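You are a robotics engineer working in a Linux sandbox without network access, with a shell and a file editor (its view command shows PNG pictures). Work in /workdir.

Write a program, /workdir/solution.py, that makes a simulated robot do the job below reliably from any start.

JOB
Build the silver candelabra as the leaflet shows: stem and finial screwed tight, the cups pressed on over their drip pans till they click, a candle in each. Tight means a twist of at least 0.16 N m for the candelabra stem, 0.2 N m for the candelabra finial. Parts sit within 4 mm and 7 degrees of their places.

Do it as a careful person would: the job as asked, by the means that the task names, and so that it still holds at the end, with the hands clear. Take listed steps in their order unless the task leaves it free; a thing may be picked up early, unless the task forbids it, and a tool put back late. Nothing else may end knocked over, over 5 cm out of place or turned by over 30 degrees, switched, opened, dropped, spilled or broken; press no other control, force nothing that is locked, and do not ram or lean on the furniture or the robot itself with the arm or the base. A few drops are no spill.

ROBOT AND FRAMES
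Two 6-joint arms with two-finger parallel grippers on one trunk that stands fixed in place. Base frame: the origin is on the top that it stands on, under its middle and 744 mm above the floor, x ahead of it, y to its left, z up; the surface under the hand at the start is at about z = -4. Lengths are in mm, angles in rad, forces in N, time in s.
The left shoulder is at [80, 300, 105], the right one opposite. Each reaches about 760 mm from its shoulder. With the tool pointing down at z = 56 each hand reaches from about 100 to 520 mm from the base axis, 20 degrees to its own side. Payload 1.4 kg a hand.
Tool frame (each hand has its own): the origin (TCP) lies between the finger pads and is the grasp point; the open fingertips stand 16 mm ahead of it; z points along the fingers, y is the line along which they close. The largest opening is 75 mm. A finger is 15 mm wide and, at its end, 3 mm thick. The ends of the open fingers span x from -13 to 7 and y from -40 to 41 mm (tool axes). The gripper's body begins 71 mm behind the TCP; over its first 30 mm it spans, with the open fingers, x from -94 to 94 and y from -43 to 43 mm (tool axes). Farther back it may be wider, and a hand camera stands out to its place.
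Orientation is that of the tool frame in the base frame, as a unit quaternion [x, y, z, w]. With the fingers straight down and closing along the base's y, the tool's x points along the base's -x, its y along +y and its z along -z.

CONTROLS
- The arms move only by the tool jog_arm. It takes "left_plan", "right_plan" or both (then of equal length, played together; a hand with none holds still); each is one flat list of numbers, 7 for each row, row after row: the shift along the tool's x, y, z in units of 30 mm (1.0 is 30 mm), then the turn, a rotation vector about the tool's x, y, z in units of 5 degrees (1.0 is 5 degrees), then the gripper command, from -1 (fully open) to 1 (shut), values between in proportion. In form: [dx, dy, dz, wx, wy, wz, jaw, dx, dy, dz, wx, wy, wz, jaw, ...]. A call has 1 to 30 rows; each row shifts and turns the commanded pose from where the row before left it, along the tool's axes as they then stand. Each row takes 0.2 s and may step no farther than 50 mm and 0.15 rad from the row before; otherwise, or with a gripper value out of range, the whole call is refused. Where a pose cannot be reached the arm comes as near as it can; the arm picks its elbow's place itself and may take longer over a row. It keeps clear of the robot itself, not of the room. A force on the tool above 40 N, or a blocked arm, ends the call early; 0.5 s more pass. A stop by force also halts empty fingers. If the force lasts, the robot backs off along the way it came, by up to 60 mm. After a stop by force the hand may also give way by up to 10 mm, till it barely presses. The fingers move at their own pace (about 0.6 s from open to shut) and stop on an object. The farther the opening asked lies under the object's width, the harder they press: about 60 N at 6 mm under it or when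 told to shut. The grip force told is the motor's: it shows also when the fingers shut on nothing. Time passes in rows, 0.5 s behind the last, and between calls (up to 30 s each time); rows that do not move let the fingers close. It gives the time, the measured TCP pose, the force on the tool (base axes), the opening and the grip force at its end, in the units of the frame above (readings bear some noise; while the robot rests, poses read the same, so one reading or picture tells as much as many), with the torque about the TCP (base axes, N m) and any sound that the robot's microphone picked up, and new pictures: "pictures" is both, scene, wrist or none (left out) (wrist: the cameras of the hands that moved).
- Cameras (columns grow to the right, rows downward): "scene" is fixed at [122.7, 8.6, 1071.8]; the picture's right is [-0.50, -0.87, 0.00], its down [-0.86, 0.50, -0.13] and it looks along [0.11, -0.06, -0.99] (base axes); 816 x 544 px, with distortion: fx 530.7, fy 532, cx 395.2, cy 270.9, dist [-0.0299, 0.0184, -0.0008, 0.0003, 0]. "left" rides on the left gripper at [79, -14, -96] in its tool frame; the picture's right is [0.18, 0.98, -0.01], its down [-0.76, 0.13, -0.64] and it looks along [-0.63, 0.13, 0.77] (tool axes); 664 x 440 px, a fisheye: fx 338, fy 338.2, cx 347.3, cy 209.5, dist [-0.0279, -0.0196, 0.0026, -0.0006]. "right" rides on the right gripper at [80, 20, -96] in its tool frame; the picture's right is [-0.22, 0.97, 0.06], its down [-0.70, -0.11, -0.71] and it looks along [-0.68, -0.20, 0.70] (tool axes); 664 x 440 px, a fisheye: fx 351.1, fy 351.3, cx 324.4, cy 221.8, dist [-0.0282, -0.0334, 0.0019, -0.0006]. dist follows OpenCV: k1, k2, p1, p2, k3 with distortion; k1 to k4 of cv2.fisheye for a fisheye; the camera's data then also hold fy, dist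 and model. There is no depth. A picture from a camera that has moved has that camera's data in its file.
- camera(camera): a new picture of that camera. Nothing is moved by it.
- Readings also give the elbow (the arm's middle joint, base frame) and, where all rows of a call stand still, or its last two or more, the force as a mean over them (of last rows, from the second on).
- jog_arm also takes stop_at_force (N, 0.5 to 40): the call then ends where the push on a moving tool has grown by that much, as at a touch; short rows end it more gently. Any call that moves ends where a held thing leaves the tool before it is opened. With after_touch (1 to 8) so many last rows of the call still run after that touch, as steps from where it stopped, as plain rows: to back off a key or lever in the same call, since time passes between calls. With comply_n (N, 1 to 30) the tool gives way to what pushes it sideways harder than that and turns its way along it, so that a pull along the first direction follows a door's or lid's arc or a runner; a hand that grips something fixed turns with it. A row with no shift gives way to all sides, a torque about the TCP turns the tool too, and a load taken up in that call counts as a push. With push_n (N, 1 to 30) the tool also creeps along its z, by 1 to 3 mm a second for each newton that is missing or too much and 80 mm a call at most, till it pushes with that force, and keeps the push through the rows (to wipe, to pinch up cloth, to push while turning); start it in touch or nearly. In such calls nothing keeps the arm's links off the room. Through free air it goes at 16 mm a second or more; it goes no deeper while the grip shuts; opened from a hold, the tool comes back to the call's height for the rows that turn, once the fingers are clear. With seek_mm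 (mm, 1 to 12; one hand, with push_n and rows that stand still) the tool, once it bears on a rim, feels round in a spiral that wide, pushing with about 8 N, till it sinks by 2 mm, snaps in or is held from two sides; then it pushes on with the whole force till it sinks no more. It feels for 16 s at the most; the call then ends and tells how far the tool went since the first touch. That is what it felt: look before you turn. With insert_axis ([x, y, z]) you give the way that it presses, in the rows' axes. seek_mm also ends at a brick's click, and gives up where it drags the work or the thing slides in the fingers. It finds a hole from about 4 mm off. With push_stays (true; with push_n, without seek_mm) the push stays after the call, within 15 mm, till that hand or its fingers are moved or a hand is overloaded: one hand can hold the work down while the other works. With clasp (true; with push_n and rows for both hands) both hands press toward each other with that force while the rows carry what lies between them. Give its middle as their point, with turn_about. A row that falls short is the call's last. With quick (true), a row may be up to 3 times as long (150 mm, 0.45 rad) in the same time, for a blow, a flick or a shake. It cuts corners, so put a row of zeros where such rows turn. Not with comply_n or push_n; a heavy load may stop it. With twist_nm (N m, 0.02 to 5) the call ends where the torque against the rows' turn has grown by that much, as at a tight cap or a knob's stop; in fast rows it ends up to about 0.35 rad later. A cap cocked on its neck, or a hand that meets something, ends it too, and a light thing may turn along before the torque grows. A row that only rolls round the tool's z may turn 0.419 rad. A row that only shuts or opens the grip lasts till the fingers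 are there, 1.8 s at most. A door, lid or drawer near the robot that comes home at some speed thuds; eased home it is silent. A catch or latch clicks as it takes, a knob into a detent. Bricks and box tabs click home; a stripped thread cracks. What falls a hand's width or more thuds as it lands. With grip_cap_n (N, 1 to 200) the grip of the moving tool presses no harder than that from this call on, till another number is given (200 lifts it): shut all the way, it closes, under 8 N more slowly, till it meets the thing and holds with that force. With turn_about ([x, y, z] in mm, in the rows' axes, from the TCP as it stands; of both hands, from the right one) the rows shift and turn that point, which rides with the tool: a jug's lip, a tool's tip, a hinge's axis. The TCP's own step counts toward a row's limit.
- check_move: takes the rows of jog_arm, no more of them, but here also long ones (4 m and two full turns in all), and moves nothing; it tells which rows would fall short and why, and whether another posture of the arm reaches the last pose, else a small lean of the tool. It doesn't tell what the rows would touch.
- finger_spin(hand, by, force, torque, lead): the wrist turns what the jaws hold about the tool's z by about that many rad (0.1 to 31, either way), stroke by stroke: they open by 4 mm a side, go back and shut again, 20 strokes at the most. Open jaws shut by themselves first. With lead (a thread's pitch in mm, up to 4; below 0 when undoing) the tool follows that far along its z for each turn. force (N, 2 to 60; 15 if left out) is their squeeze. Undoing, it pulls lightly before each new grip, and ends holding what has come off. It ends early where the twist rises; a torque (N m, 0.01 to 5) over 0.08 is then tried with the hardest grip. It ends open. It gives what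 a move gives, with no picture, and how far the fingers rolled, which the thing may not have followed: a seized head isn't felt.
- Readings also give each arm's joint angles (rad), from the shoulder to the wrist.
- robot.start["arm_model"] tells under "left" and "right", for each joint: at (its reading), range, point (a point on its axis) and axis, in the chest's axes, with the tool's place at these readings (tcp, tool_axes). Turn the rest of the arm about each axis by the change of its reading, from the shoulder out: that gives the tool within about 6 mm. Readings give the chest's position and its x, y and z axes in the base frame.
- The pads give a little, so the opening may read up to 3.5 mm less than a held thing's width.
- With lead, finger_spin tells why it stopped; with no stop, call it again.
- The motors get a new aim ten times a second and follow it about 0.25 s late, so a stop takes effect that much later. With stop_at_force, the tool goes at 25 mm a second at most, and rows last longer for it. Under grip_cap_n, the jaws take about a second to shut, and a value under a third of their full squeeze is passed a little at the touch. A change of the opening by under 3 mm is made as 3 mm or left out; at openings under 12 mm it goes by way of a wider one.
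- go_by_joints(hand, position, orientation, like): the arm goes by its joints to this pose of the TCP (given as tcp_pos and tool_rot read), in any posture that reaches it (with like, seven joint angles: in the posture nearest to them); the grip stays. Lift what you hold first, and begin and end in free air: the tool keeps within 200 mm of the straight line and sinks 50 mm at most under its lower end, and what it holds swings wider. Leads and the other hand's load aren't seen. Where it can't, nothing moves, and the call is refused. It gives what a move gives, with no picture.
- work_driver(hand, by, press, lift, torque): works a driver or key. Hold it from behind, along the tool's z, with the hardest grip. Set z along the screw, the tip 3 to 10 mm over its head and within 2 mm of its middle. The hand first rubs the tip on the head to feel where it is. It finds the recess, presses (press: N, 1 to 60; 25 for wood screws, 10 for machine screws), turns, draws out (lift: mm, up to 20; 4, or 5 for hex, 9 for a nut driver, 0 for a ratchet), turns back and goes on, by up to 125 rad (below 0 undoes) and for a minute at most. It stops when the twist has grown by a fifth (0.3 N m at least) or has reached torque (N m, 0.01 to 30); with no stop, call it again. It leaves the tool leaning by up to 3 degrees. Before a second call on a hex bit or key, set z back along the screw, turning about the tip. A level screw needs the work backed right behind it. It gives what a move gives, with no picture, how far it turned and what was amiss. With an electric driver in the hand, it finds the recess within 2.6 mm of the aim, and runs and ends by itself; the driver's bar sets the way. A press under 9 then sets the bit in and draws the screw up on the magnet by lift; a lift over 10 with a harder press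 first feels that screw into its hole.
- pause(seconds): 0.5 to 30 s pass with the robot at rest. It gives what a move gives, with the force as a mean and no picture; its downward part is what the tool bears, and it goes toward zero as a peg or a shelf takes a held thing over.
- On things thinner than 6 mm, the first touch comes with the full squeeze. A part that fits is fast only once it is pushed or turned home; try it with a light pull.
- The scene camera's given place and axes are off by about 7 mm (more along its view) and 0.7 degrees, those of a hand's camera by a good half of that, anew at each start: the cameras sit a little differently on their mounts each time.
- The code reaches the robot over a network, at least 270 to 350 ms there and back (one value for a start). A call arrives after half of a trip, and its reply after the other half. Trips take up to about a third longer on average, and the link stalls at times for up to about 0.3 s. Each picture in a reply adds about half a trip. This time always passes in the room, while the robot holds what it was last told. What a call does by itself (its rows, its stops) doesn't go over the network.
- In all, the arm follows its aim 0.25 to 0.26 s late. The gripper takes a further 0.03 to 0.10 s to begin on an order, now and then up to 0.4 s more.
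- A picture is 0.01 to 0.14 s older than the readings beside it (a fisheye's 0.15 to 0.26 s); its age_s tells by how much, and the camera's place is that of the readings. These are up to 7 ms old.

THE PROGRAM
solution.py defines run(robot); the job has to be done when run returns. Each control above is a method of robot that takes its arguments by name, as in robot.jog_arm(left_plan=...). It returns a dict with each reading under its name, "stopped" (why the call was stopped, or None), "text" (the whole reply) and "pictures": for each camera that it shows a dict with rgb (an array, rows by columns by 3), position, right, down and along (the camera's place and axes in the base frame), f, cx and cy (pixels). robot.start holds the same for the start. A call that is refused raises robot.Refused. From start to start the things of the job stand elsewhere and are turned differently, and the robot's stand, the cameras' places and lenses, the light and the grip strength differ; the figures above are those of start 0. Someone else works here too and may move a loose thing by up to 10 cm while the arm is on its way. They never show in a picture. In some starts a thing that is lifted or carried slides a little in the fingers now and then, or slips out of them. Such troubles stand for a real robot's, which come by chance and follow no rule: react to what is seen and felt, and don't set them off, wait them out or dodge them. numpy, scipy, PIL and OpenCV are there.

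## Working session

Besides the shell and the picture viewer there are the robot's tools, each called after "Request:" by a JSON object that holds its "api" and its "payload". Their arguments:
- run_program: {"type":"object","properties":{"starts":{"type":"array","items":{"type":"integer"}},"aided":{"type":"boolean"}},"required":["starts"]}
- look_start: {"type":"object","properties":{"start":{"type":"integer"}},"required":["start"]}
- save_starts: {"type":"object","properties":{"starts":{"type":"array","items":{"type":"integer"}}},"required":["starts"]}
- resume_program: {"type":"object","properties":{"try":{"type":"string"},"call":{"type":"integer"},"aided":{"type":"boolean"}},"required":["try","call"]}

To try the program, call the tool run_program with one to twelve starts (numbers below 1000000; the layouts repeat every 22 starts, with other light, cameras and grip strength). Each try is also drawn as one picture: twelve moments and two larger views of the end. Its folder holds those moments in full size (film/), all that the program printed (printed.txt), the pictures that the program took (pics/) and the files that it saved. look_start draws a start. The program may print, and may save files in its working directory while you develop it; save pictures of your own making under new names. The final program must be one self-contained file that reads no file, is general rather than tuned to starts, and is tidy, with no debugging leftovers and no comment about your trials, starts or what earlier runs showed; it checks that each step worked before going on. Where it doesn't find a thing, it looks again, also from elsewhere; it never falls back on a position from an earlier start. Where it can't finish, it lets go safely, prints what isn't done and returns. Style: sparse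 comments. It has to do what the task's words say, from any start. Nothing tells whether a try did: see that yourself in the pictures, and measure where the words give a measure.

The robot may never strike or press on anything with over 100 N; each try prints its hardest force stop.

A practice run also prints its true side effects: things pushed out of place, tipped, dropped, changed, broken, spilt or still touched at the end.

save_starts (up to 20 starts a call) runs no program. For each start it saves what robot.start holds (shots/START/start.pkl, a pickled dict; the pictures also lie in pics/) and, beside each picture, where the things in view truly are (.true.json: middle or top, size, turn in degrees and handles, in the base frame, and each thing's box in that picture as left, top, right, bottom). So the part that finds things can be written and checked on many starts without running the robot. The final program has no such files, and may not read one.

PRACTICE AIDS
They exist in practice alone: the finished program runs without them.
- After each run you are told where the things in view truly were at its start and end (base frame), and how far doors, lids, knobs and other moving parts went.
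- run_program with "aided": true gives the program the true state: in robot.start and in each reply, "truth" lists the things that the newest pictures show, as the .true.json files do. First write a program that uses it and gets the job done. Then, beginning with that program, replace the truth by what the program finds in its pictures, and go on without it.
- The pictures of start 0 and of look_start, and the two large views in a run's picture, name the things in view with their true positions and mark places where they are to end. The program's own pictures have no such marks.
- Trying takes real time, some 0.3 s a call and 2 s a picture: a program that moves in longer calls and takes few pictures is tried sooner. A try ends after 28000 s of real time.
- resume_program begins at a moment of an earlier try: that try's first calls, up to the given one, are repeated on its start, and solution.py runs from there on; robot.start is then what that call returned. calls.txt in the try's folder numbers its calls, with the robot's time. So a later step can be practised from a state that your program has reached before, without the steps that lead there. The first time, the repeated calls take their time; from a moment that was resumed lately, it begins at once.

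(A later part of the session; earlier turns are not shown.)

```bash
cd /workdir && cat src/00_head.py src/10_arm.py src/20_shapes.py src/25_parts.py src/26_grasps.py
```

```text
"""Builds the candelabra: stem, hub, finial, arms, drip pans, cups, candles."""
import itertools

import cv2
import numpy as np
from scipy import ndimage
from scipy.spatial import ConvexHull
from scipy.spatial.transform import Rotation

DEG = np.pi / 180
UP = np.array([0.0, 0.0, 1.0])
SIDE = {"left": -1.0, "right": 1.0}


class Failed(Exception):
    """A step did not work out."""


# ---------------------------------------------------------------- geometry

def unit(v):
    v = np.asarray(v, float)
    return v / (np.linalg.norm(v, axis=-1, keepdims=True) + 1e-12)


def norm(v):
    return np.linalg.norm(v, axis=-1)


def rotation(v):
    return Rotation.from_rotvec(v).as_matrix()


def rotvec(R):
    return Rotation.from_matrix(R).as_rotvec()


def about(axis, angle):
    """Rotation matrices about the x, y or z axis (0, 1, 2)."""
    angle = np.asarray(angle, float)
    i, j = (axis + 1) % 3, (axis + 2) % 3
    R = np.zeros(angle.shape + (3, 3))
    R[..., axis, axis] = 1
    R[..., i, i] = R[..., j, j] = np.cos(angle)
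    R[..., j, i] = np.sin(angle)
    R[..., i, j] = -R[..., j, i]
    return R


def frame(R=np.eye(3), p=(0, 0, 0)):
    R, p = np.asarray(R, float), np.asarray(p, float)
    T = np.zeros(np.broadcast_shapes(R.shape[:-2], p.shape[:-1]) + (4, 4))
    T[..., :3, :3], T[..., :3, 3], T[..., 3, 3] = R, p, 1
    return T


def inv(T):
    R = np.swapaxes(T[..., :3, :3], -1, -2)
    return frame(R, -(R @ T[..., :3, 3:])[..., 0])


def apply(T, P):
    P = np.asarray(P, float)
    if P.ndim == 1:
        return T[..., :3, :3] @ P + T[..., :3, 3]
    return P @ np.swapaxes(T[..., :3, :3], -1, -2) + T[..., None, :3, 3]


def shifted(T, v):
    return frame(p=v) @ T


def turned(T, R, centre):
    return frame(R, centre - R @ centre) @ T


def between(a, b):
    """The smallest rotation that takes direction a to direction b."""
    c = np.cross(a, b)
    return rotation(unit(c) * np.arctan2(norm(c), np.dot(a, b)))


def tilt(T):
    return np.arccos(np.clip(T[..., 2, 2], -1, 1))


def heading(v):
    return np.arctan2(v[..., 1], v[..., 0])


def wrap(a, period=2 * np.pi):
    return (a + period / 2) % period - period / 2


# ---------------------------------------------------------------- kinematics

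LOW = np.array([-2.583, -1.536, 0.035, -1.536, 0.035, -2.059])
HIGH = np.array([3.019, 2.059, 3.054, 1.536, 3.107, 2.059])
FLIP = np.diag([-1.0, 1.0, -1.0])
TCP = np.array([44.0, 0.0, 166.3])


class Chain:
    def __init__(self, name):
        self.name, self.side = name, SIDE[name]
        self.base, self.root = np.array([60, -300 * self.side, 105]), np.eye(4)

    def links(self, q):
        """Frames of the upper arm, forearm, wrist and tool."""
        q, s, quarter = np.moveaxis(q, -1, 0), self.side, np.pi / 2
        upper = self.root @ frame(about(2, s * q[0]), self.base) @ frame(about(1, q[1]), (20, 0, 0))
        fore = upper @ frame(about(1, q[2] - quarter), (0, 0, 264))
        wrist = fore @ frame(about(1, q[3] - quarter), (245, 0, 60))
        R = about(0, s * (quarter - q[4])) @ about(2, -s * q[5]) @ FLIP
        return upper, fore, wrist, wrist @ frame(R, R @ TCP - 74 * UP)

    def forward(self, q):
        return self.links(q)[-1]

    def inverse(self, T):
        """Joint angles for tool poses, NaN where they are too far away."""
        T = inv(self.root) @ T
        R = T[..., :3, :3]
        wrist = T[..., :3, 3] - R @ TCP - self.base
        turn = heading(wrist)
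        M = about(2, -turn) @ R @ FLIP
        pitch = np.arctan2(M[..., 0, 2], M[..., 2, 2])
        r, z = norm(wrist[..., :2]) - 20 + 74 * np.sin(pitch), wrist[..., 2] + 74 * np.cos(pitch)
        a, b = 264, np.hypot(245, 60)
        cos = (r * r + z * z - a * a - b * b) / (2 * a * b)
        bend = np.arccos(np.where(np.abs(cos) <= 1, cos, np.nan))
        shoulder = np.arctan2(r, z) - np.arctan2(b * np.sin(bend), a + b * cos)
        elbow = bend - np.arctan2(245, 60)
        return np.stack([self.side * turn, shoulder, elbow + np.pi / 2, pitch - shoulder - elbow + np.pi / 2,
                         np.pi / 2 + self.side * np.arcsin(np.clip(M[..., 1, 2], -1, 1)),
                         -self.side * np.arctan2(M[..., 1, 0], M[..., 1, 1])], -1)

    def jacobian(self, q, point=(0, 0, 0)):
        """Shift of a point of the tool, and the tool's turn, for each joint."""
        T, moved = self.forward(q), self.forward(q + 1e-5 * np.eye(6))
        return np.c_[apply(moved, point) - apply(T, point), rotvec(moved[:, :3, :3] @ T[:3, :3].T)] / 1e-5


def play(q):
    """How far the joints are from their limits."""
    return np.nan_to_num(np.minimum(q - LOW, HIGH - q).min(-1), nan=-1)


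def straight(a, b, steps):
    """Poses from a to b, without a."""
    t = np.linspace(0, 1, steps + 1)[1:, None]
    return frame(rotation(t * rotvec(b[:3, :3] @ a[:3, :3].T)) @ a[:3, :3], a[:3, 3] + t * (b - a)[:3, 3])


# ---------------------------------------------------------------- shapes

class Field:
    """Signed distance to a plane figure, or distance to an open line."""
    STEP = 0.25

    def __init__(self, loops, closed=True):
        points = np.concatenate(loops)
        self.low = points.min(0) - 8
        self.size = ((points.max(0) + 8 - self.low) / self.STEP).astype(int)
        mask = np.zeros(self.size, np.uint8)
        drawn = [np.round((a - self.low)[:, ::-1] / self.STEP).astype(np.int32) for a in loops]
        if closed:
            cv2.fillPoly(mask, drawn, 1)
        else:
            cv2.polylines(mask, drawn, False, 1)
        inside = np.maximum(cv2.distanceTransform(mask, cv2.DIST_L2, 0) - 1, 0)
        self.grid = (cv2.distanceTransform(1 - mask, cv2.DIST_L2, 0) - inside) * self.STEP

    def __call__(self, a, b):
        a, b = (a - self.low[0]) / self.STEP + 0.5, (b - self.low[1]) / self.STEP + 0.5
        i, j = np.clip(a, 0, self.size[0] - 1), np.clip(b, 0, self.size[1] - 1)
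        return self.grid[i.astype(int), j.astype(int)] + np.hypot(a - i, b - j) * self.STEP


def along(a, b, step):
    n = max(1, int(round(norm(b - a) / step)))
    return a + (b - a) * ((np.arange(n) + 0.5) / n)[:, None]


def columns(*parts):
    rows = max(len(a) for a in parts if np.ndim(a) == 2)
    return np.hstack([np.broadcast_to(a, (rows, np.shape(a)[-1])) for a in parts])


# A solid is (distance function, rings, creases). A ring is centre, axis, radius and
# slope of a round surface; a crease is point, tangent and the two faces' normals.

def lathe(profile, x=0.0, y=0.0, step=1.5):
    """A turned solid from its (radius, height) outline, bottom first."""
    P = np.array(profile, float)
    field = Field([np.vstack([P, P[::-1] * [-1, 1]])])
    normals = unit(np.diff(P, axis=0))[:, ::-1] * [1, -1]
    rings, creases = [], []
    for a, b, n in zip(P, P[1:], normals):
        if n[0] > 0.15:
            r, z = along(a, b, step).T
            rings.append(columns([x, y], z[:, None], UP, r[:, None], [n[1] / n[0]]))
    for (r, z), m, n in zip(P[1:], normals, normals[1:]):
        if m @ n < np.cos(24 * DEG) and r > 1:
            t = np.linspace(0, 2 * np.pi, int(2 * np.pi * r / step) + 4, endpoint=False)
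            e = np.c_[np.cos(t), np.sin(t), 0 * t]
            creases.append(columns(e * r + [x, y, z], np.cross(UP, e), e * m[0] + UP * m[1], e * n[0] + UP * n[1]))
    return lambda X: field(np.hypot(X[..., 0] - x, X[..., 1] - y), X[..., 2]), rings, creases


def prism(loops, low, high, step=1.5):
    """An upright prism; outlines run anticlockwise, holes clockwise."""
    loops = [np.array(a, float) for a in loops]
    field, creases = Field(loops), []
    for loop in loops:
        P = np.c_[loop, np.zeros(len(loop))]
        T = unit(np.roll(P, -1, 0) - P)
        N = np.cross(T, UP)
        for a, b, t, n, before in zip(P, np.roll(P, -1, 0), T, N, np.roll(N, 1, 0)):
            creases.append(columns(along(a, b, step) + UP * low, t, n, -UP))
            creases.append(columns(along(a, b, step) + UP * high, t, n, UP))
            if n @ before < 0.7:
                creases.append(columns(along(a + UP * low, a + UP * high, step), UP, n, before))

    def distance(X):
        return np.maximum(field(X[..., 0], X[..., 1]), np.maximum(low - X[..., 2], X[..., 2] - high))
    return distance, [], creases


def slab(length, y0, y1, low, high):
    """A long box, centred on x."""
    middle, half = np.array([0, y0 + y1, low + high]) / 2, np.array([length, y1 - y0, high - low]) / 2

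    def distance(X):
        out = np.abs(X - middle) - half
        return norm(np.maximum(out, 0)) + np.minimum(out.max(-1), 0)
    return distance, [], prism([square(half[:2]) + middle[:2]], low, high, 6)[2]


def tube(path, radius, step=1.5):
    """A round rod along an (x, z) path."""
    path = np.array(path, float)
    field = Field([path], closed=False)
    P = np.insert(path, 1, 0, axis=1)
    rings = [columns(along(a, b, step), unit(b - a), [radius, 0]) for a, b in zip(P, P[1:])]
    return lambda X: np.hypot(field(X[..., 0], X[..., 2]), X[..., 1]) - radius, rings, []


def square(half, x=0.0):
    return np.array([[1, -1], [1, 1], [-1, 1], [-1, -1]]) * half + [x, 0]


def arc(radius, start, end, count):
    t = np.linspace(start, end, count) * DEG
    return radius * np.c_[np.cos(t), np.sin(t)]


class Shape:
    def __init__(self, *solids):
        self.fields = [s[0] for s in solids]
        self.rings = np.vstack([np.zeros((0, 8))] + [r for s in solids for r in s[1]])
        creases = np.vstack([c for s in solids for c in s[2]])
        self.creases = creases[self.distance(creases[:, :3]) > -0.6]
        c, a, r = self.rings[:, :3], self.rings[:, 3:6], self.rings[:, 6:7]
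        skin = [c + r * (np.cos(t) * np.cross(a, [0, 1, 0]) + [0, np.sin(t), 0]) for t in np.arange(16) * np.pi / 8]
        self.skin = np.vstack(skin + [self.creases[:, :3]])
        self.sparse = self.skin[np.unique(np.round(self.skin / 6), axis=0, return_index=True)[1]]
        self.box = np.array([self.skin.min(0) - 2, self.skin.max(0) + 2])
        self.centre = self.box.mean(0)
        self.radius = norm(self.skin - self.centre).max()

    def distance(self, X):
        return np.min([f(X) for f in self.fields], axis=0)

    def hides(self, P, eye, slack=-0.35):
        """Which of the points lie behind this shape as seen from the eye."""
        d = unit(eye - P) + 1e-9
        walls = (self.box[:, None] - P) / d
        enter, leave = np.maximum(walls.min(0).max(1), 1), walls.max(0).min(1)
        close = enter < leave
        if close.any():
            t = np.linspace(enter[close], leave[close], int(min((leave - enter).max() / 1.5, 45)) + 2, axis=1)
            close[close] = self.distance(P[close, None] + d[close, None] * t[..., None]).min(1) < slack
        return close

    def edges(self, eye, thin=1):
        """Visible outline and crease points, with their tangents and weights."""
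        rings, creases = self.rings[::thin], self.creases[::thin]
        c, a, r, s = rings[:, :3], rings[:, 3:6], rings[:, 6:7], rings[:, 7:8]
        height = ((eye - c) * a).sum(1, keepdims=True)
        across = eye - c - height * a
        cos = (r - s * height) / (norm(across)[:, None] + 1e-9)
        has = np.abs(cos[:, 0]) < 0.98
        sin = np.sqrt(np.maximum(1 - cos ** 2, 0))
        P, T = [], []
        for sign in (-1, 1):
            e = cos * unit(across) + sign * sin * np.cross(a, unit(across))
            P.append((c + r * e)[has])
            T.append(unit(a - s * e)[has])
        look = unit(eye - creases[:, :3])
        m, n = creases[:, 6:9], creases[:, 9:]
        fm, fn = (m * look).sum(1), (n * look).sum(1)
        seen = np.maximum(fm, fn) > 0
        inner = np.where((m * n).sum(1) < 0.6, 0.7, 0.35)
        weight = np.r_[np.ones(2 * has.sum()), np.where(fm * fn < 0, 1, inner)[seen]]
        P, T = np.vstack(P + [creases[seen, :3]]), np.vstack(T + [creases[seen, 3:6]])
        free = ~self.hides(P, eye)
        return P[free], T[free], weight[free]


def hub_outline():
    quarter = np.vstack([[[28, -7.4], [28, 7.4]], arc(14.2, 31.4, 58.6, 4)])
    turns = [about(2, k * np.pi / 2)[:2, :2].T for k in range(4)]
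    holes = [square(3.9, SOCKET_RADIUS)[::-1] @ t for t in turns]
    return [np.vstack([quarter @ t for t in turns]), arc(7, 345, 0, 24), *holes]


def pegs(xs, y, top):
    return [lathe([(0, 8), (3.5, 8), (3.5, top), (0, top)], x, y, 4) for x in xs]


SOCKET_RADIUS, ARM_SPAN = 20.5, 75.0
SHAPES = {
    "foot": Shape(lathe([(0, 0), (69.5, 0), (69, 6.9), (64, 10), (57.5, 15.1), (34.5, 20.2), (21, 29), (17, 34),
                         (3.5, 34), (3.5, 46.5), (2.5, 47.5), (0, 47.5)], step=2)),
    "stem": Shape(lathe([(3.8, 12), (3.8, 0), (16, 0), (16, 14), (10.3, 22), (14.2, 34), (14.2, 56), (9, 70.8),
                         (12.4, 79), (12.4, 85), (6.6, 85), (6.6, 103.7), (3.5, 103.7), (3.5, 117.5), (2.5, 118.5),
                         (0, 118.5)])),
    "hub": Shape(prism(hub_outline(), 0, 22)),
    "finial": Shape(lathe([(3.8, 12), (3.8, 0), (11.1, 0), (11.1, 13.7), (7.3, 20), (13.2, 33), (13.2, 45.7),
                           (4.2, 56.2), (5.3, 62.4), (0, 68.5)])),
    "arm": Shape(prism([square(3.5)], -19.8, 1), prism([square(5.7)], 0, 6.1),
                 tube([(0, 4), (3, 16.6), (11, 22.8), (22, 20.8), (30.6, 9.2), (42.2, -5), (55.8, -9.1),
                       (68.4, -4.1), (ARM_SPAN, 5.6), (ARM_SPAN, 15)], 3.6),
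                 lathe([(0, 12.7), (3.6, 12.7), (10.9, 20.4), (10.9, 23.5), (3.6, 23.5), (3.6, 38.7), (3, 39.7),
                        (0, 39.7)], ARM_SPAN)),
    "pan": Shape(lathe([(4.2, 2.3), (4.2, 0), (10, 0), (26, 5.3), (26, 11.4), (24.7, 11.4), (24.7, 5.7), (10, 2.3),
                        (4.2, 2.3), (4.2, 2.2)])),
    "cup": Shape(lathe([(0, 0), (9.4, 0), (9.3, 3.6), (8.1, 6.6), (8.4, 11), (13.5, 17.2), (13.5, 35.1), (14.1, 38),
                        (11.4, 38), (10.5, 36), (10.5, 20), (0, 20)])),
    "candle": Shape(lathe([(0, 0), (10, 0), (10, 82), (2.5, 94), (0.8, 94), (0.8, 102), (0, 102)])),
    "pan tray": Shape(slab(324, -114, 114, 0, 8), slab(274, -93, -59, 8, 26), *pegs((-120, -40, 40, 120), 0, 16)),
    "arm tray": Shape(slab(324, -114, 114, 0, 8), slab(260, 30, 39, 8, 18), slab(260, 79, 99, 8, 28),
                      *pegs((-112, 112), -70, 16)),
}
WEIGHT = {"foot": 20, "stem": 3.6, "hub": 1.3, "finial": 1.6, "arm": 0.8, "pan": 0.4, "cup": 0.7, "candle": 0.25}
BALANCE = {"stem": (0, 0, 45), "finial": (0, 0, 31), "arm": (42, 0, 10)}


class Part:
    def __init__(self, kind, pose, shape=None):
        self.kind, self.pose, self.shape, self.weight = kind, pose, shape or SHAPES[kind], WEIGHT.get(kind)
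        self.balance = np.array(BALANCE.get(kind, self.shape.centre), float)
        self.placed = False

    @property
    def centre(self):
        return apply(self.pose, self.shape.centre)

    @property
    def body(self):
        return self.shape, self.pose


# ---------------------------------------------------------------- ways to take hold

def across(lean, sink=None):
    """The tool gripping a rod that runs up the z axis, leaning so many degrees from straight above.

    The fingertips pass the rod's middle by sink mm."""
    R = about(1, lean * DEG) @ FLIP
    if sink is None:
        return frame(R) @ frame(p=(1, 0, -7))
    corner = R @ np.array([[7.5, 0, 16], [-6, 0, 16]]).T
    side = np.sign(lean)
    return frame(R, (-side * (sink + (side * corner[0]).min()), 0, -(R @ [0, 0, 16 - sink])[2]))


class Grasps:
    """Tool poses in the part's frame, by kind of hold and by the part's symmetry."""

    def __init__(self, holds, turns, force=200, spare=9):
        poses, self.width, self.cost = (np.array(a) for a in zip(*holds))
        self.poses = frame(about(2, np.arange(turns) * 2 * np.pi / turns)) @ poses[:, None]
        self.force, self.opening = force, np.minimum(self.width + 2 * spare, 75)


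def round_holds(height, width, leans, sink=None):
    return [(shifted(across(s * lean, sink if lean > 48 else None), height * UP), width, (lean / 60) ** 2)
            for lean in leans for s in (-1, 1)]


def arm_holds():
    holds = []
    for x, z, slope, cost in ((30, 9.9, -52, 0), (37, 1.3, -51, 0.1), (49, -7, -17, 0.4), (55.8, -9, 0, 0.6),
                              (62, -6.6, 22, 0.8)):
        station = frame(about(1, (90 - slope) * DEG), (x, 0, z))
        for roll, lean, sink in itertools.product((0, 45, 78, 90, 102, 135), (60, 75, 90, 105, 120), (3.5, 5.5)):
            for half, s in itertools.product((0, 180), (-1, 1)):
                pose = station @ frame(about(2, (roll + half) * DEG)) @ across(s * lean, sink)
                holds.append((pose, 7.2, cost + 0.4 * (5.5 - sink) + 0.3 * abs(lean - 90) / 30))
    return holds


LEANS = (20, 30, 40, 53, 57, 61, 66, 72, 80, 90)
GRASPS = {
    "stem": Grasps(round_holds(45, 28.4, LEANS, 11), 24),
    "hub": Grasps(round_holds(13, 55.6, (5, 15, 25, 35, 45)), 4),
    "finial": Grasps(round_holds(40, 26, LEANS, 10), 24),
    "arm": Grasps(arm_holds(), 1, spare=6),
    "pan": Grasps(round_holds(8.5, 52, (5, 12, 19, 26, 33, 40)), 24, force=25),
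    "cup": Grasps(round_holds(29, 27, LEANS, 10), 24),
    "candle": Grasps(round_holds(62, 20, LEANS, 7), 24, force=15),
}
```

```bash
cd /workdir && cat src/28_view.py src/30_fit.py src/40_robot.py src/50_room.py
```

```text
# ---------------------------------------------------------------- pictures

class Block:
    """A convex solid that can stand in the way of a camera."""

    def __init__(self, corners):
        self.corners = np.array(corners, float)
        self.planes = ConvexHull(self.corners).equations

    def hides(self, P, eye, slack):
        a, b = (X @ self.planes[:, :3].T + self.planes[:, 3] - slack for X in (P, eye))
        t = a / (a - b + 1e-9)
        return np.where(a > b, t, 0).max(1, initial=0) < np.where(a < b, t, 1).min(1, initial=1)


class Balls:
    def __init__(self, centres, radii):
        self.centres, self.radii = centres, radii

    def hides(self, P, eye, slack):
        C, length = self.centres - eye, norm(P - eye)[:, None]
        ahead = (P - eye) / length @ C.T
        t = np.clip(ahead, 0, length)
        return ((C * C).sum(1) - 2 * t * ahead + t * t < (self.radii + slack) ** 2).any(1)


FINGER_CORNERS = np.array([(x, y, z) for z, far, thick in ((16, -6, 3), (-50, -80, 28), (-66, -80, 28))
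                           for x in (far, 7.5) for y in (0, thick)])
FINGERS = {side: Block(FINGER_CORNERS * [1, side, 1]) for side in (-1, 1)}
PALM = Block(list(itertools.product((-94, 12), (-62, 62), (-60, -110))))


def hand_bodies(tool, opening):
    return [(FINGERS[s], tool @ frame(p=(0, s * opening / 2, 0))) for s in (-1, 1)] + [(PALM, tool)]


def concealed(P, eye, bodies, slack=1.0):
    return np.any([np.zeros(len(P), bool)] + [s.hides(apply(inv(T), P), apply(inv(T), eye), slack) for s, T in bodies], 0)


class View:
    """A picture of a hand's camera."""

    def __init__(self, picture):
        self.rgb = np.asarray(picture["rgb"])
        self.f = np.array([picture["f"], picture.get("fy", picture["f"])])
        self.middle = np.array([picture["cx"], picture["cy"]])
        self.k = np.array(picture["dist"], float)
        u, _, v = np.linalg.svd(np.array([picture["right"], picture["down"], picture["along"]]).T)
        self.pose = frame(u @ v, picture["position"])
        self.clutter, self.edges, self.mask = [], None, None

    @property
    def eye(self):
        return self.pose[:3, 3]

    def local(self, P):
        return (P - self.eye) @ self.pose[:3, :3]

    def pixels(self, X):
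        r = np.hypot(X[..., 0], X[..., 1]) + 1e-9
        t = np.minimum(np.arctan2(r, X[..., 2]), 1.35)
        gain = t * np.polyval([*self.k[::-1], 1], t * t) / r
        return X[..., :2] * gain[..., None] * self.f + self.middle

    def project(self, P):
        return self.pixels(self.local(P))

    def usable(self):
        """The mask of what the picture shows of the room, without the robot."""
        if self.mask is None:
            rows, cols = self.rgb.shape[:2]
            off = (np.stack(np.meshgrid(np.arange(1.5, cols, 4), np.arange(1.5, rows, 4)), -1) - self.middle) / self.f
            t = np.linspace(0, 1.35, 60)
            t = np.interp(norm(off), t * np.polyval([*self.k[::-1], 1], t * t), t)[..., None]
            rays = np.dstack([unit(off) * np.sin(t), np.cos(t)]).reshape(-1, 3)
            clear = ~concealed(apply(self.pose, 900 * rays), self.eye, self.clutter, 3).reshape(off.shape[:2])
            self.mask = cv2.resize(clear.astype(np.uint8), (cols, rows), interpolation=cv2.INTER_NEAREST) & self.lit()
        return self.mask

    def lit(self):
        """The mask of the lens's image circle."""
        mask = np.zeros(self.rgb.shape[:2], np.uint8)
        bright = cv2.blur(self.rgb.max(-1), (5, 5)) > 12
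        cv2.fillConvexPoly(mask, cv2.convexHull(np.argwhere(bright)[:, ::-1].astype(np.int32)), 1)
        return cv2.erode(mask, np.ones((9, 9)), borderValue=0)

    def tensor(self):
        """Gradient tensor of brightness and colour: energy, two oriented parts, validity."""
        if self.edges is None:
            L = np.log(self.rgb.astype(np.float32) + 25)
            colour = np.dstack([5 * (L[..., 0] - L[..., 1]), 2.5 * (L[..., 2] - L[..., 1])])
            C = np.dstack([blur(L.mean(-1), 0.6), blur(colour, 1.0)]) / (0.04 * 32)
            gx, gy = cv2.Scharr(C, cv2.CV_32F, 1, 0), cv2.Scharr(C, cv2.CV_32F, 0, 1)
            xx, yy, xy = (gx * gx).sum(-1), (gy * gy).sum(-1), (gx * gy).sum(-1)
            self.edges = np.dstack([xx + yy, xx - yy, 2 * xy, np.ones_like(xx)]) * self.lit()[..., None]
        return self.edges


def blur(image, sigma):
    return cv2.GaussianBlur(image, (0, 0), sigma)


def sample(image, uv):
    return cv2.remap(image, uv.astype(np.float32), None, cv2.INTER_LINEAR)


# ---------------------------------------------------------------- fitting shapes to pictures

def edge_profiles(view, P, T, reach):
    """How much of an edge there is at each step across the projected model edges."""
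    uv = view.project(P)
    tangent = view.project(P + 0.5 * T) - uv
    length = norm(tangent) * norm(P - view.eye) / (0.5 * view.f[0])
    n = unit(tangent)[:, ::-1] * [1, -1]
    t = np.arange(-reach, reach + 0.01, 0.5)
    at = (uv[:, None] + n[:, None] * t[:, None]).astype(np.float32)
    S = cv2.remap(view.tensor(), at[..., 0], at[..., 1], cv2.INTER_LINEAR)
    aligned = S[..., 1] * (n[:, :1] ** 2 - n[:, 1:] ** 2) + S[..., 2] * 2 * n[:, :1] * n[:, 1:]
    g = cv2.GaussianBlur(np.sqrt(np.maximum(S[..., 0] + aligned, 0) / 2), (5, 1), 1.0)
    before, after = np.roll(g, 1, 1), np.roll(g, -1, 1)
    peak = (g > before) & (g >= after)
    peak[:, :2] = peak[:, -2:] = False
    i, j = np.nonzero(peak)
    top, a, b = g[i, j], before[i, j], after[i, j]
    place = 2 * (j + (a - b) / (2 * (a + b - 2 * top)))
    strength = np.clip(aligned[i, j] / (S[i, j, 0] + 1e-9), 0, 1) ** 3 * top ** 1.5 / (top ** 1.5 + 1)
    peaks = np.zeros((len(P), 2 * len(t) - 1), np.float32)
    peaks[i, np.round(place).astype(int)] = strength
    return peaks, n, length, S[:, len(t) // 2, 3] > 0.5


def spread(peaks, sigma):
    """Each peak widened to a bell of that many pixels."""
    out = peaks.copy()
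    for k in range(1, min(int(10 * sigma) + 1, peaks.shape[1])):
        bell = peaks * np.float32(np.exp(-0.5 * (k / 4 / sigma) ** 2))
        np.maximum(out[:, k:], bell[:, :-k], out=out[:, k:])
        np.maximum(out[:, :-k], bell[:, k:], out=out[:, :-k])
    return out


def visible_edges(view, bodies, others=(), thin=1):
    """Edges of the (shape, pose) bodies that the view can see."""
    found = []
    for k, (shape, pose) in enumerate(bodies):
        P, T, w = shape.edges(apply(inv(pose), view.eye), thin)
        P, T = apply(pose, P), T @ pose[:3, :3].T
        for m, (other, where) in enumerate([*bodies, *others]):
            if m != k:
                back = inv(where)
                free = ~other.hides(apply(back, P), apply(back, view.eye), -0.35 if m < len(bodies) else 1.0)
                P, T, w = P[free], T[free], w[free]
        found.append((P, T, w))
    return [np.concatenate(a) for a in zip(*found)]


def displaced(pose, d, centre):
    return shifted(turned(pose, rotation(d[3:]), centre), d[:3])


def freedom(shift, turn, axes=np.eye(3)):
    """Likely errors of a pose: mm along and degrees about the axes."""
    sigma = np.r_[np.broadcast_to(shift, 3), np.broadcast_to(turn, 3) * DEG]
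    return (np.kron(np.eye(2), axes) * sigma)[:, sigma > 0]


def fit(views, group, pose, free, others=(), centre=None, stages=(2.0, 1.2, 0.8, 0.7), thin=1):
    """Fits a rigid group of (shape, offset) to the views. Returns the pose and a score of 0 to 1."""
    if isinstance(group, Shape):
        group = [(group, np.eye(4))]
    if centre is None:
        centre = np.mean([apply(offset, shape.centre) for shape, offset in group], axis=0)
    rng, size = np.random.default_rng(0), free.shape[1]
    x, score = np.zeros(size), 0.0
    for stage, sigma in enumerate(stages):
        now = displaced(pose, free @ x, apply(pose, centre))
        reach = (24, 10, 6)[min(stage, 2)] if size else 4
        tables, rates, weights = [], [], []
        for view in views:
            bodies = [(shape, now @ offset) for shape, offset in group]
            P, T, w = visible_edges(view, bodies, [*others, *view.clutter], thin * (2 if sigma > 1 else 1))
            if not len(P):
                continue
            peaks, n, length, seen = edge_profiles(view, P, T, reach)
            grad = np.stack([((view.project(P + e / 2) - view.project(P - e / 2)) * n).sum(1) for e in np.eye(3)], 1)
            tables.append(peaks[seen])
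            rates.append((np.c_[grad, np.cross(P - apply(now, centre), grad)] @ free)[seen])
            weights.append((w * np.minimum(length, 1))[seen])
        if sum(map(len, weights)) < 8:
            return pose, 0.0
        table, J, w = spread(np.vstack(tables), sigma), np.vstack(rates), np.concatenate(weights)
        w, J = (w / w.sum()).astype(np.float32), (4 * J.T).astype(np.float32)
        first = np.arange(len(w), dtype=np.int32) * table.shape[1]

        def support(steps):
            at = np.clip(steps.astype(np.float32) @ J + (4 * reach + 0.5), 0, 8 * reach).astype(np.int32)
            return table.ravel()[at + first] @ w

        # An annealed swarm, whose steps move the edges by about the same amount in all directions.
        swarm = np.zeros((1, size))
        stiffness = (J * w) @ J.T / 16
        for pixels in np.geomspace(reach / 4, sigma / 10, 9) if size else ():
            shake = np.linalg.cholesky(np.linalg.inv(stiffness / pixels ** 2 + np.eye(size) * reach / 4 / pixels))
            trial = swarm[rng.integers(len(swarm), size=500)] + rng.standard_normal((500, size)) @ shake.T
            trial = np.vstack([swarm, trial])
            swarm = trial[np.argsort(0.003 * ((trial + x) ** 2).sum(1) - support(trial))[:25]]
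        x, score = x + swarm[0], float(support(swarm[:1])[0])
    return displaced(pose, free @ x, apply(pose, centre)), score


def evidence(views, group, pose, others=()):
    return fit(views, group, pose, np.zeros((6, 0)), others, stages=(0.8,))[1]


# ---------------------------------------------------------------- moving a soft arm

STIFFNESS = np.array([80, 80, 80, 10, 10, 10]) * 1000.0
FRICTION = np.array([0.33, 1.0, 0.9, 0.75, 0.7, 0.55]) * DEG
SLACK = np.array([0.16, 0.05, 0.05, 0.09, 0.15, 0.23]) * DEG
FLEX = np.array([0, 0.06, 0, 0.5, 0.3, 0]) * DEG / 1000
SCATTER = np.array([0.08, 0.25, 0.25, 0.2, 0.2, 0.15]) * DEG
SUBSETS = np.array(list(itertools.product((0, 1), repeat=6)))
HAND_WEIGHT, HAND_CENTRE = 10.8, (-31, 0, -112)


class Arm(Chain):
    """Paths are given in true joint angles; the aim is set ahead of them by friction and load."""

    def __init__(self, name, robot):
        super().__init__(name)
        self.robot, self.other, self.cast = robot, None, np.zeros(3, np.float32)
        self.read(robot.start)
        self.aim, self.drive, self.bias, self.aim_known = self.reading.copy(), np.zeros(6), np.zeros((2, 6)), True
        self.offset, self.flex, self.jaw, self.grip_cap = np.zeros(6), FLEX, 75.0, 200
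        self.part, self.hold, self.next_postures = None, None, []
        self.mount = inv(self.forward(self.reading)) @ View(robot.start["pictures"][name]).pose

    def read(self, reply):
        self.reply = reply
        self.reading = np.delete(reply[self.name + "_joint angles"], 2)
        self.opening = reply[self.name + "_opening"]
        self.force = np.array(reply.get(self.name + "_mean force", reply[self.name + "_ft_force"]))
        self.torque = np.array(reply[self.name + "_ft_torque"])

    def load(self, q):
        if self.part is None:
            return np.zeros(6)
        return -self.part.weight * self.jacobian(q, apply(self.hold, self.part.balance))[:, 2]

    def bend(self, q):
        return self.flex * (self.load(q) - HAND_WEIGHT * self.jacobian(q, HAND_CENTRE)[:, 2])

    def joints(self):
        wound = np.clip((self.aim - self.reading) / (0.5 * DEG), -1, 1)
        return self.reading + self.offset + self.bend(self.reading) - SLACK * wound

    def pose(self):
        return self.forward(self.joints())

    def aim_for(self, q, drive, push=0.0, point=(0, 0, 0)):
        torque = -self.load(q) - push * self.jacobian(q, point)[:, 2]
        lead = torque / STIFFNESS + drive * FRICTION + ((1 - drive) * self.bias[0] + (1 + drive) * self.bias[1]) / 2
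        return q - self.offset - self.bend(q) + lead + SLACK * np.clip(lead / (0.5 * DEG), -1, 1)

    def send(self, aims, rest=2, **options):
        """Plays the aims, one row each unless the step is too long for that."""
        path = [self.aim]
        for aim in np.clip(np.reshape(aims, (-1, 6)), LOW - 0.01, HIGH + 0.01):
            if not np.abs(self.inverse(self.forward(aim)) - aim).max() < 1e-3:
                raise Failed("the pose is out of reach")
            step = inv(self.forward(path[-1])) @ self.forward(aim)
            count = int(max(norm(step[:3, 3]) / 46, norm(rotvec(step[:3, :3])) / 0.138)) + 1
            path += list(np.linspace(path[-1], aim, count + 1)[1:])
        path = np.array(path + path[-1:] * rest)
        T = self.forward(path)
        steps = inv(T[:-1]) @ T[1:]
        rows = columns(steps[:, :3, 3] / 30, rotvec(steps[:, :3, :3]) / (5 * DEG), [1 - self.jaw / 37.5]).round(9)
        for first in range(0, len(rows), 30):
            last = min(first + 30, len(rows))
            plan = {self.name + "_plan": rows[first:last].ravel().tolist()}
            self.read(self.robot.jog_arm(**plan, **(options if last == len(rows) else {})))
            self.aim = path[last]
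            trouble = self.reply["stopped"] or next((v for k, v in self.reply.items() if "out of reach" in k), None)
            if trouble:
                self.aim, self.drive, self.aim_known = self.reading.copy(), np.zeros(6), False
                raise Failed(f"the {self.name} arm stopped: {trouble}")

    def follow(self, path, push=0.0, point=(0, 0, 0), rest=2, **options):
        if play(np.asarray(path)).min() < -0.04:
            raise Failed("the path is out of reach")
        aims = []
        for before, q, force in zip([self.joints(), *path], path, np.broadcast_to(push, len(path))):
            self.drive = np.clip(self.drive + (q - before) / (0.1 * DEG), -1, 1)
            aims.append(self.aim_for(q, self.drive, force, point))
        self.send(aims, rest, **options)

    def line(self, goal, pace=12.0, start=None):
        """Joint path along a straight line, in rows of about that many mm."""
        start = self.pose() if start is None else start
        length = max(norm((goal - start)[:3, 3]), 200 * norm(rotvec(goal[:3, :3] @ start[:3, :3].T)))
        return list(self.inverse(straight(start, goal, int(length / pace) + 1)))

    def rows_through(self, corners):
        """A joint path through the corners, cut into rows that slow down at both ends."""
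        Q = np.vstack([corners[:1]] + [np.linspace(a, b, 30)[1:] for a, b in zip(corners, corners[1:])])
        T = self.forward(Q)
        steps = inv(T[:-1]) @ T[1:]
        length = np.max([norm(steps[:, :3, 3]) / 40, norm(rotvec(steps[:, :3, :3])) / 0.125,
                         np.abs(np.diff(Q, axis=0)).max(1) / 0.16], axis=0)
        s = np.r_[0, np.cumsum(length + 1e-9)]
        pace = np.r_[0.5, np.ones(int(s[-1])), 0.6, 0.25]
        at = np.cumsum(pace) / pace.sum() * s[-1]
        return list(np.stack([np.interp(at, s, q) for q in Q.T], 1))

    def learn(self, wanted, stuck=False):
        """After a move through free air, adapts the lead of each joint in the direction it went."""
        change = 0.6 * (wanted - self.joints()) + 0.3 * DEG * self.drive * stuck
        self.bias = np.clip(self.bias + change * [self.drive < -0.9, self.drive > 0.9], -1.5 * DEG, 1.5 * DEG)

    def trim(self, goal, point=(0, 0, 0), tolerance=(1, 1, 2, 2, 2, 2.5), tries=5):
        """Brings a point of the tool within so many mm and degrees, moving as few joints as will do."""
        scale = np.array(tolerance) * [1, 1, 1, DEG, DEG, DEG]
        for _ in range(tries):
            q, T = self.joints(), self.pose()
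            error = np.r_[apply(goal, point) - apply(T, point), rotvec(goal[:3, :3] @ T[:3, :3].T)] / scale
            parts = self.jacobian(q, point) / scale * SUBSETS[..., None]
            steps = np.linalg.solve(parts @ parts.swapaxes(1, 2) + 30 * np.eye(6), (parts @ error)[..., None])
            misses = norm((steps * parts).sum(1) - error) ** 2 + ((SCATTER[:, None] * parts) ** 2).sum((1, 2))
            step = steps[misses.argmin(), :, 0]
            if norm(error) < 1 or not step.any():
                return
            self.drive, before = np.where(step == 0, 0.4 * self.drive, np.sign(step)), self.reading
            self.send([self.aim_for(q + step, self.drive)], rest=2)
            self.learn(q + step, np.abs(self.reading - before) < 0.03 * DEG)

    def grip(self, opening, force=None, rest=1):
        self.jaw = float(np.clip(opening, 0, 75))
        options = {} if force in (None, self.grip_cap) else {"grip_cap_n": force}
        self.grip_cap = force or self.grip_cap
        self.send([], rest, **options)

    def settle(self):
        """Rows are relative and their sum drifts; this tells the arm its aim outright."""
        T = inv(self.root) @ self.forward(self.aim)
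        try:
            self.read(self.robot.go_by_joints(
                hand=self.name, position=T[:3, 3].tolist(), like=np.insert(self.aim, 2, 0).tolist(),
                orientation=Rotation.from_matrix(T[:3, :3]).as_quat().tolist()))
            self.aim_known = True
        except self.robot.Refused:
            self.send([], 2)


# ---------------------------------------------------------------- keeping clear

def finger_points():
    points = []
    for z in (16, 11, 5, -2, -9, -16, -24, -33, -43, -54):
        edge = np.interp(-z, [-16, -5, 2, 15, 30, 40, 47], [-6, -13, -18, -32, -50, -70, -94])
        for x in np.linspace(edge, 7.5, int((7.5 - edge) / (9.5 - 0.2 * z)) + 2):
            points += [(x, 0, z), (x, min(8.6 - 0.35 * z, 26), z)]
    return np.array(points)


def beads(a, b, count, radius):
    return columns(np.linspace(a, b, count), [radius])


FINGER_POINTS = finger_points()
PARKED = np.array([-0.7, -0.35, 1.8, 0.95, np.pi / 2, 0])


def arm_balls(arm, q):
    """Centres and radii of balls that cover the arm, the hand and its camera."""
    camera = (88, 17 * arm.side, -106)
    by_link = ([beads((0, -16, z), (0, 16, z), 2, 31) for z in np.linspace(0, 264, 8)],
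               [beads((50, 0, 55), (245, 0, 60), 6, 36)],
               [beads((50, 0, -74), (78, 0, -74), 2, 35), beads((40, 0, -25), (40, 0, -25), 1, 30)],
               [beads((-44, 0, -95), (-44, 0, -175), 4, 32), beads(camera, camera, 1, 20),
                beads((0, 0, -110), camera, 5, 9)] + [beads((-84, y, -74), (-3, y, -74), 5, 12) for y in (-33, 0, 33)])
    by_link = [np.vstack(balls) for balls in by_link]
    return (np.concatenate([apply(T, balls[:, :3]) for T, balls in zip(arm.links(q), by_link)], -2),
            np.concatenate([balls[:, 3] for balls in by_link]))


def robot_in(view):
    """The robot's own bodies as they stood for that view."""
    arm, other = view.arm, view.arm.other
    balls, radii = arm_balls(arm, view.joints[0])
    return [*hand_bodies(view.pose @ inv(arm.mount), view.openings[0]), (Balls(balls[:14], radii[:14]), np.eye(4)),
            *hand_bodies(other.forward(view.joints[1]), view.openings[1]),
            (Balls(*arm_balls(other, view.joints[1])), np.eye(4))]


class Room:
    """The table, the parts on it, and all else as a map of heights."""
    CELL, CORNER, SIZE = 8.0, np.array([-120.0, -920.0]), (124, 214)

    def __init__(self, arms):
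        self.arms, self.parts, self.rng = arms, [], np.random.default_rng(1)
        self.set_map(0.0, np.zeros(self.SIZE), np.zeros(self.SIZE))

    def set_map(self, table, floor, heights):
        self.table, self.floor, self.heights = table, table + floor, heights
        solid = (np.arange(48) + 0.5) * self.CELL < heights[..., None]
        solid[0, 0, 0] = True
        self.gap = (ndimage.distance_transform_edt(~solid) - 0.5 * ndimage.distance_transform_edt(solid)) * self.CELL

    def cells(self, P):
        at = ((P - [*self.CORNER, self.table]) / self.CELL).astype(int)
        return tuple(np.moveaxis(np.clip(at, 0, np.array(self.gap.shape) - 1), -1, 0))

    def distance(self, P, reach, parts):
        """Distance from points to the nearest thing; beyond their reach it may be too large."""
        at = self.cells(P)
        mast = norm(P[..., :2]) - np.where(P[..., 2] < 40, 55, 30)
        d = np.min([self.gap[at], P[..., 2] - self.floor[at[:2]], mast], axis=0)
        for part in parts:
            offset = P - part.centre
            near = np.einsum("...i,...i", offset, offset) < (part.shape.radius + reach) ** 2
            if near.any():
                d[near] = np.minimum(d[near], part.shape.distance(apply(inv(part.pose), P[near])))
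        return d

    def clearance(self, arm, Q, opening, parts=None, now=False):
        """Room around the arm in each posture, in units of what is needed; under 0 it touches.

        Unless it is for now, the hand is empty and the other arm parked."""
        parts = [p for p in self.parts if p is not arm.part] if parts is None else parts
        tool = arm.forward(Q)
        finger = FINGER_POINTS + np.broadcast_to(opening, len(Q))[:, None, None] * [0, 0.5, 0]
        balls, radii = arm_balls(arm, Q)
        points = [balls[:, 8:], apply(tool, finger), apply(tool, finger * [1, -1, 1])]
        need = [np.where(radii[8:] > 30, 10, 6), *[1 + 0.06 * norm(FINGER_POINTS - 16 * UP)] * 2]
        if now and arm.part is not None:
            points.append(apply(tool @ arm.hold, arm.part.shape.sparse[::3]))
            need.append(np.full(points[-1].shape[1], 6))
        P, need, count = np.concatenate(points, 1), np.concatenate(need), len(radii) - 8
        size = np.r_[radii[8:], np.zeros(len(need) - count)]
        d = self.distance(P, size + 3 * need, parts)
        other = next(a for a in self.arms if a is not arm)
        coarse = np.r_[:count, count:len(need):9]
        postures = np.array([other.joints(), *other.next_postures] if now else [PARKED])
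        theirs = arm_balls(other, postures)[0].reshape(-1, 3)
        for centres, radius, which in ((theirs, np.tile(radii, len(postures)) + 8, coarse),
                                       (balls[:, :14], radii[:14], coarse[14:]),
                                       (np.array([a.base - 70 * UP for a in self.arms]), 42, coarse[8:])):
            A, B = P[:, which], np.swapaxes(centres, -1, -2)
            squares = (A * A).sum(-1, keepdims=True) - 2 * A @ B + (B * B).sum(-2, keepdims=True)
            d[:, which] = np.minimum(d[:, which], (np.sqrt(np.abs(squares)) - radius).min(-1))
        return ((d - size) / need).min(1)

    def route(self, arm, goal, tried=0):
        """Corners of a joint path to the goal."""
        start, rng = arm.joints(), np.random.default_rng(tried)
        opening = max(arm.opening, arm.jaw)
        ends = self.clearance(arm, np.array([start, goal]), opening, now=True)

        def shortfall(corners):
            Q = np.vstack([np.linspace(a, b, int(np.abs((a - b) * [2, 2, 2, 1, 1, 1]).max() / 0.08) + 2)
                           for a, b in zip(corners, corners[1:])])
            wanted = np.minimum(ends[0] + 8 * norm(Q - start), ends[1] + 8 * norm(Q - goal)) - 0.5
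            return np.max(np.minimum(wanted, 3) - self.clearance(arm, Q, opening, now=True))

        best = (shortfall([start, goal]) if not tried else np.inf, [start, goal])
        for attempt in range(150):
            if best[0] <= attempt / 100:
                break
            shares = np.array([[0.5]] if attempt % 2 else [[0.15], [0.85]])
            vias = start + shares * (goal - start)
            vias += min(1, 0.2 + attempt / 40) * (rng.normal(0, 0.35, vias.shape) + [0, -0.5, -0.15, 0, 0, 0])
            vias = np.clip(vias, np.maximum(LOW + 0.1, [-9, -0.6, 0.5, -9, -9, -9]), HIGH - 0.1)
            corners = [start, *vias, goal]
            if np.abs(arm.inverse(arm.forward(vias)) - vias).max() < 1e-3:
                best = min(best, (shortfall(corners), corners), key=lambda b: b[0])
        if best[0] > 2.7:
            raise Failed("there is no clear way")
        return np.array(best[1])

    def viewpoints(self, arm, focus, rate, near=165, far=340):
        """Clear postures whose camera has the focus in view, best first, and their costs."""
        count = 3000
        Q = self.rng.uniform([-0.8, 0.2, 1.5, -0.3, 0.6, -1.3], [0.8, 0.2, 1.5, 1.9, 2.54, 1.3], (count, 6))
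        Q[:, 0] += arm.side * heading(focus - arm.base)
        R = (arm.forward(Q) @ arm.mount)[:, :3, :3]
        ray = unit(self.rng.uniform([-0.45, -0.42, 1], [0.45, -0.15, 1], (count, 3)))
        eyes = focus - (R @ ray[..., None])[..., 0] * self.rng.uniform(near, far, (count, 1))
        Q = arm.inverse(frame(R, eyes) @ inv(arm.mount))
        cost = np.nan_to_num(rate(eyes) + strain(Q) + 0.1 * norm(Q - arm.joints()), nan=np.inf)
        best = np.argsort(cost)[:min(300, (cost < 50).sum())]
        Q, eyes, cost = Q[best], eyes[best], cost[best]
        room = self.clearance(arm, Q, arm.opening, now=True) if len(Q) else cost
        cost = cost + 0.3 * np.maximum(5 - room, 0)
        best = np.argsort(np.where(room > 2.9, cost, np.inf))[:(room > 2.9).sum()]
        return Q[best], eyes[best], cost[best]


# ---------------------------------------------------------------- choosing holds

BACK = frame(p=(0, 0, -45))


def strain(q):
    """The cost of postures near the joints' ends or stretched out."""
    stretched = np.maximum(0.62 - q[..., 2], 0) / 0.2 + np.maximum(np.abs(q[..., 4] - np.pi / 2) - 0.9, 0) / 0.3
    return np.where(play(q) > 0.04, np.maximum(1 - play(q) / 0.25, 0) ** 2 + stretched ** 2, np.inf)


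def crowding(clearance):
    return np.maximum(2.5 - clearance, 0) ** 2 / 3 + 8 * np.maximum(0.3 - clearance, 0)


def hold_costs(room, arm, part, pose, lift, wanted=True):
    """What it costs this arm to have the part at that pose in each grasp, and to come and go."""
    grasps = GRASPS[part.kind]
    tool = pose @ grasps.poses
    Q = arm.inverse(np.stack([tool, tool @ BACK, shifted(tool, lift * UP)]))
    cost = strain(Q).max(0) + (tool[..., 2, 1] / 0.25) ** 2 * (tilt(pose) > 0.6)
    cost[~np.broadcast_to(wanted, len(cost))] = np.inf
    cost[(cost > 9) | (tool[..., 2, 2] > 0.2)] = np.inf
    others = [p for p in room.parts if p is not part and norm(p.centre - pose[:3, 3]) < 450]
    for q, parts in ((Q[0], others + [Part(part.kind, pose)]), (Q[1], others), (Q[2], others)):
        at = np.nonzero(cost < 20)
        if len(at[0]):
            cost[at] += crowding(room.clearance(arm, q[at], grasps.opening[at[0]], parts))
    return np.where(cost < 20, cost, np.inf)
```

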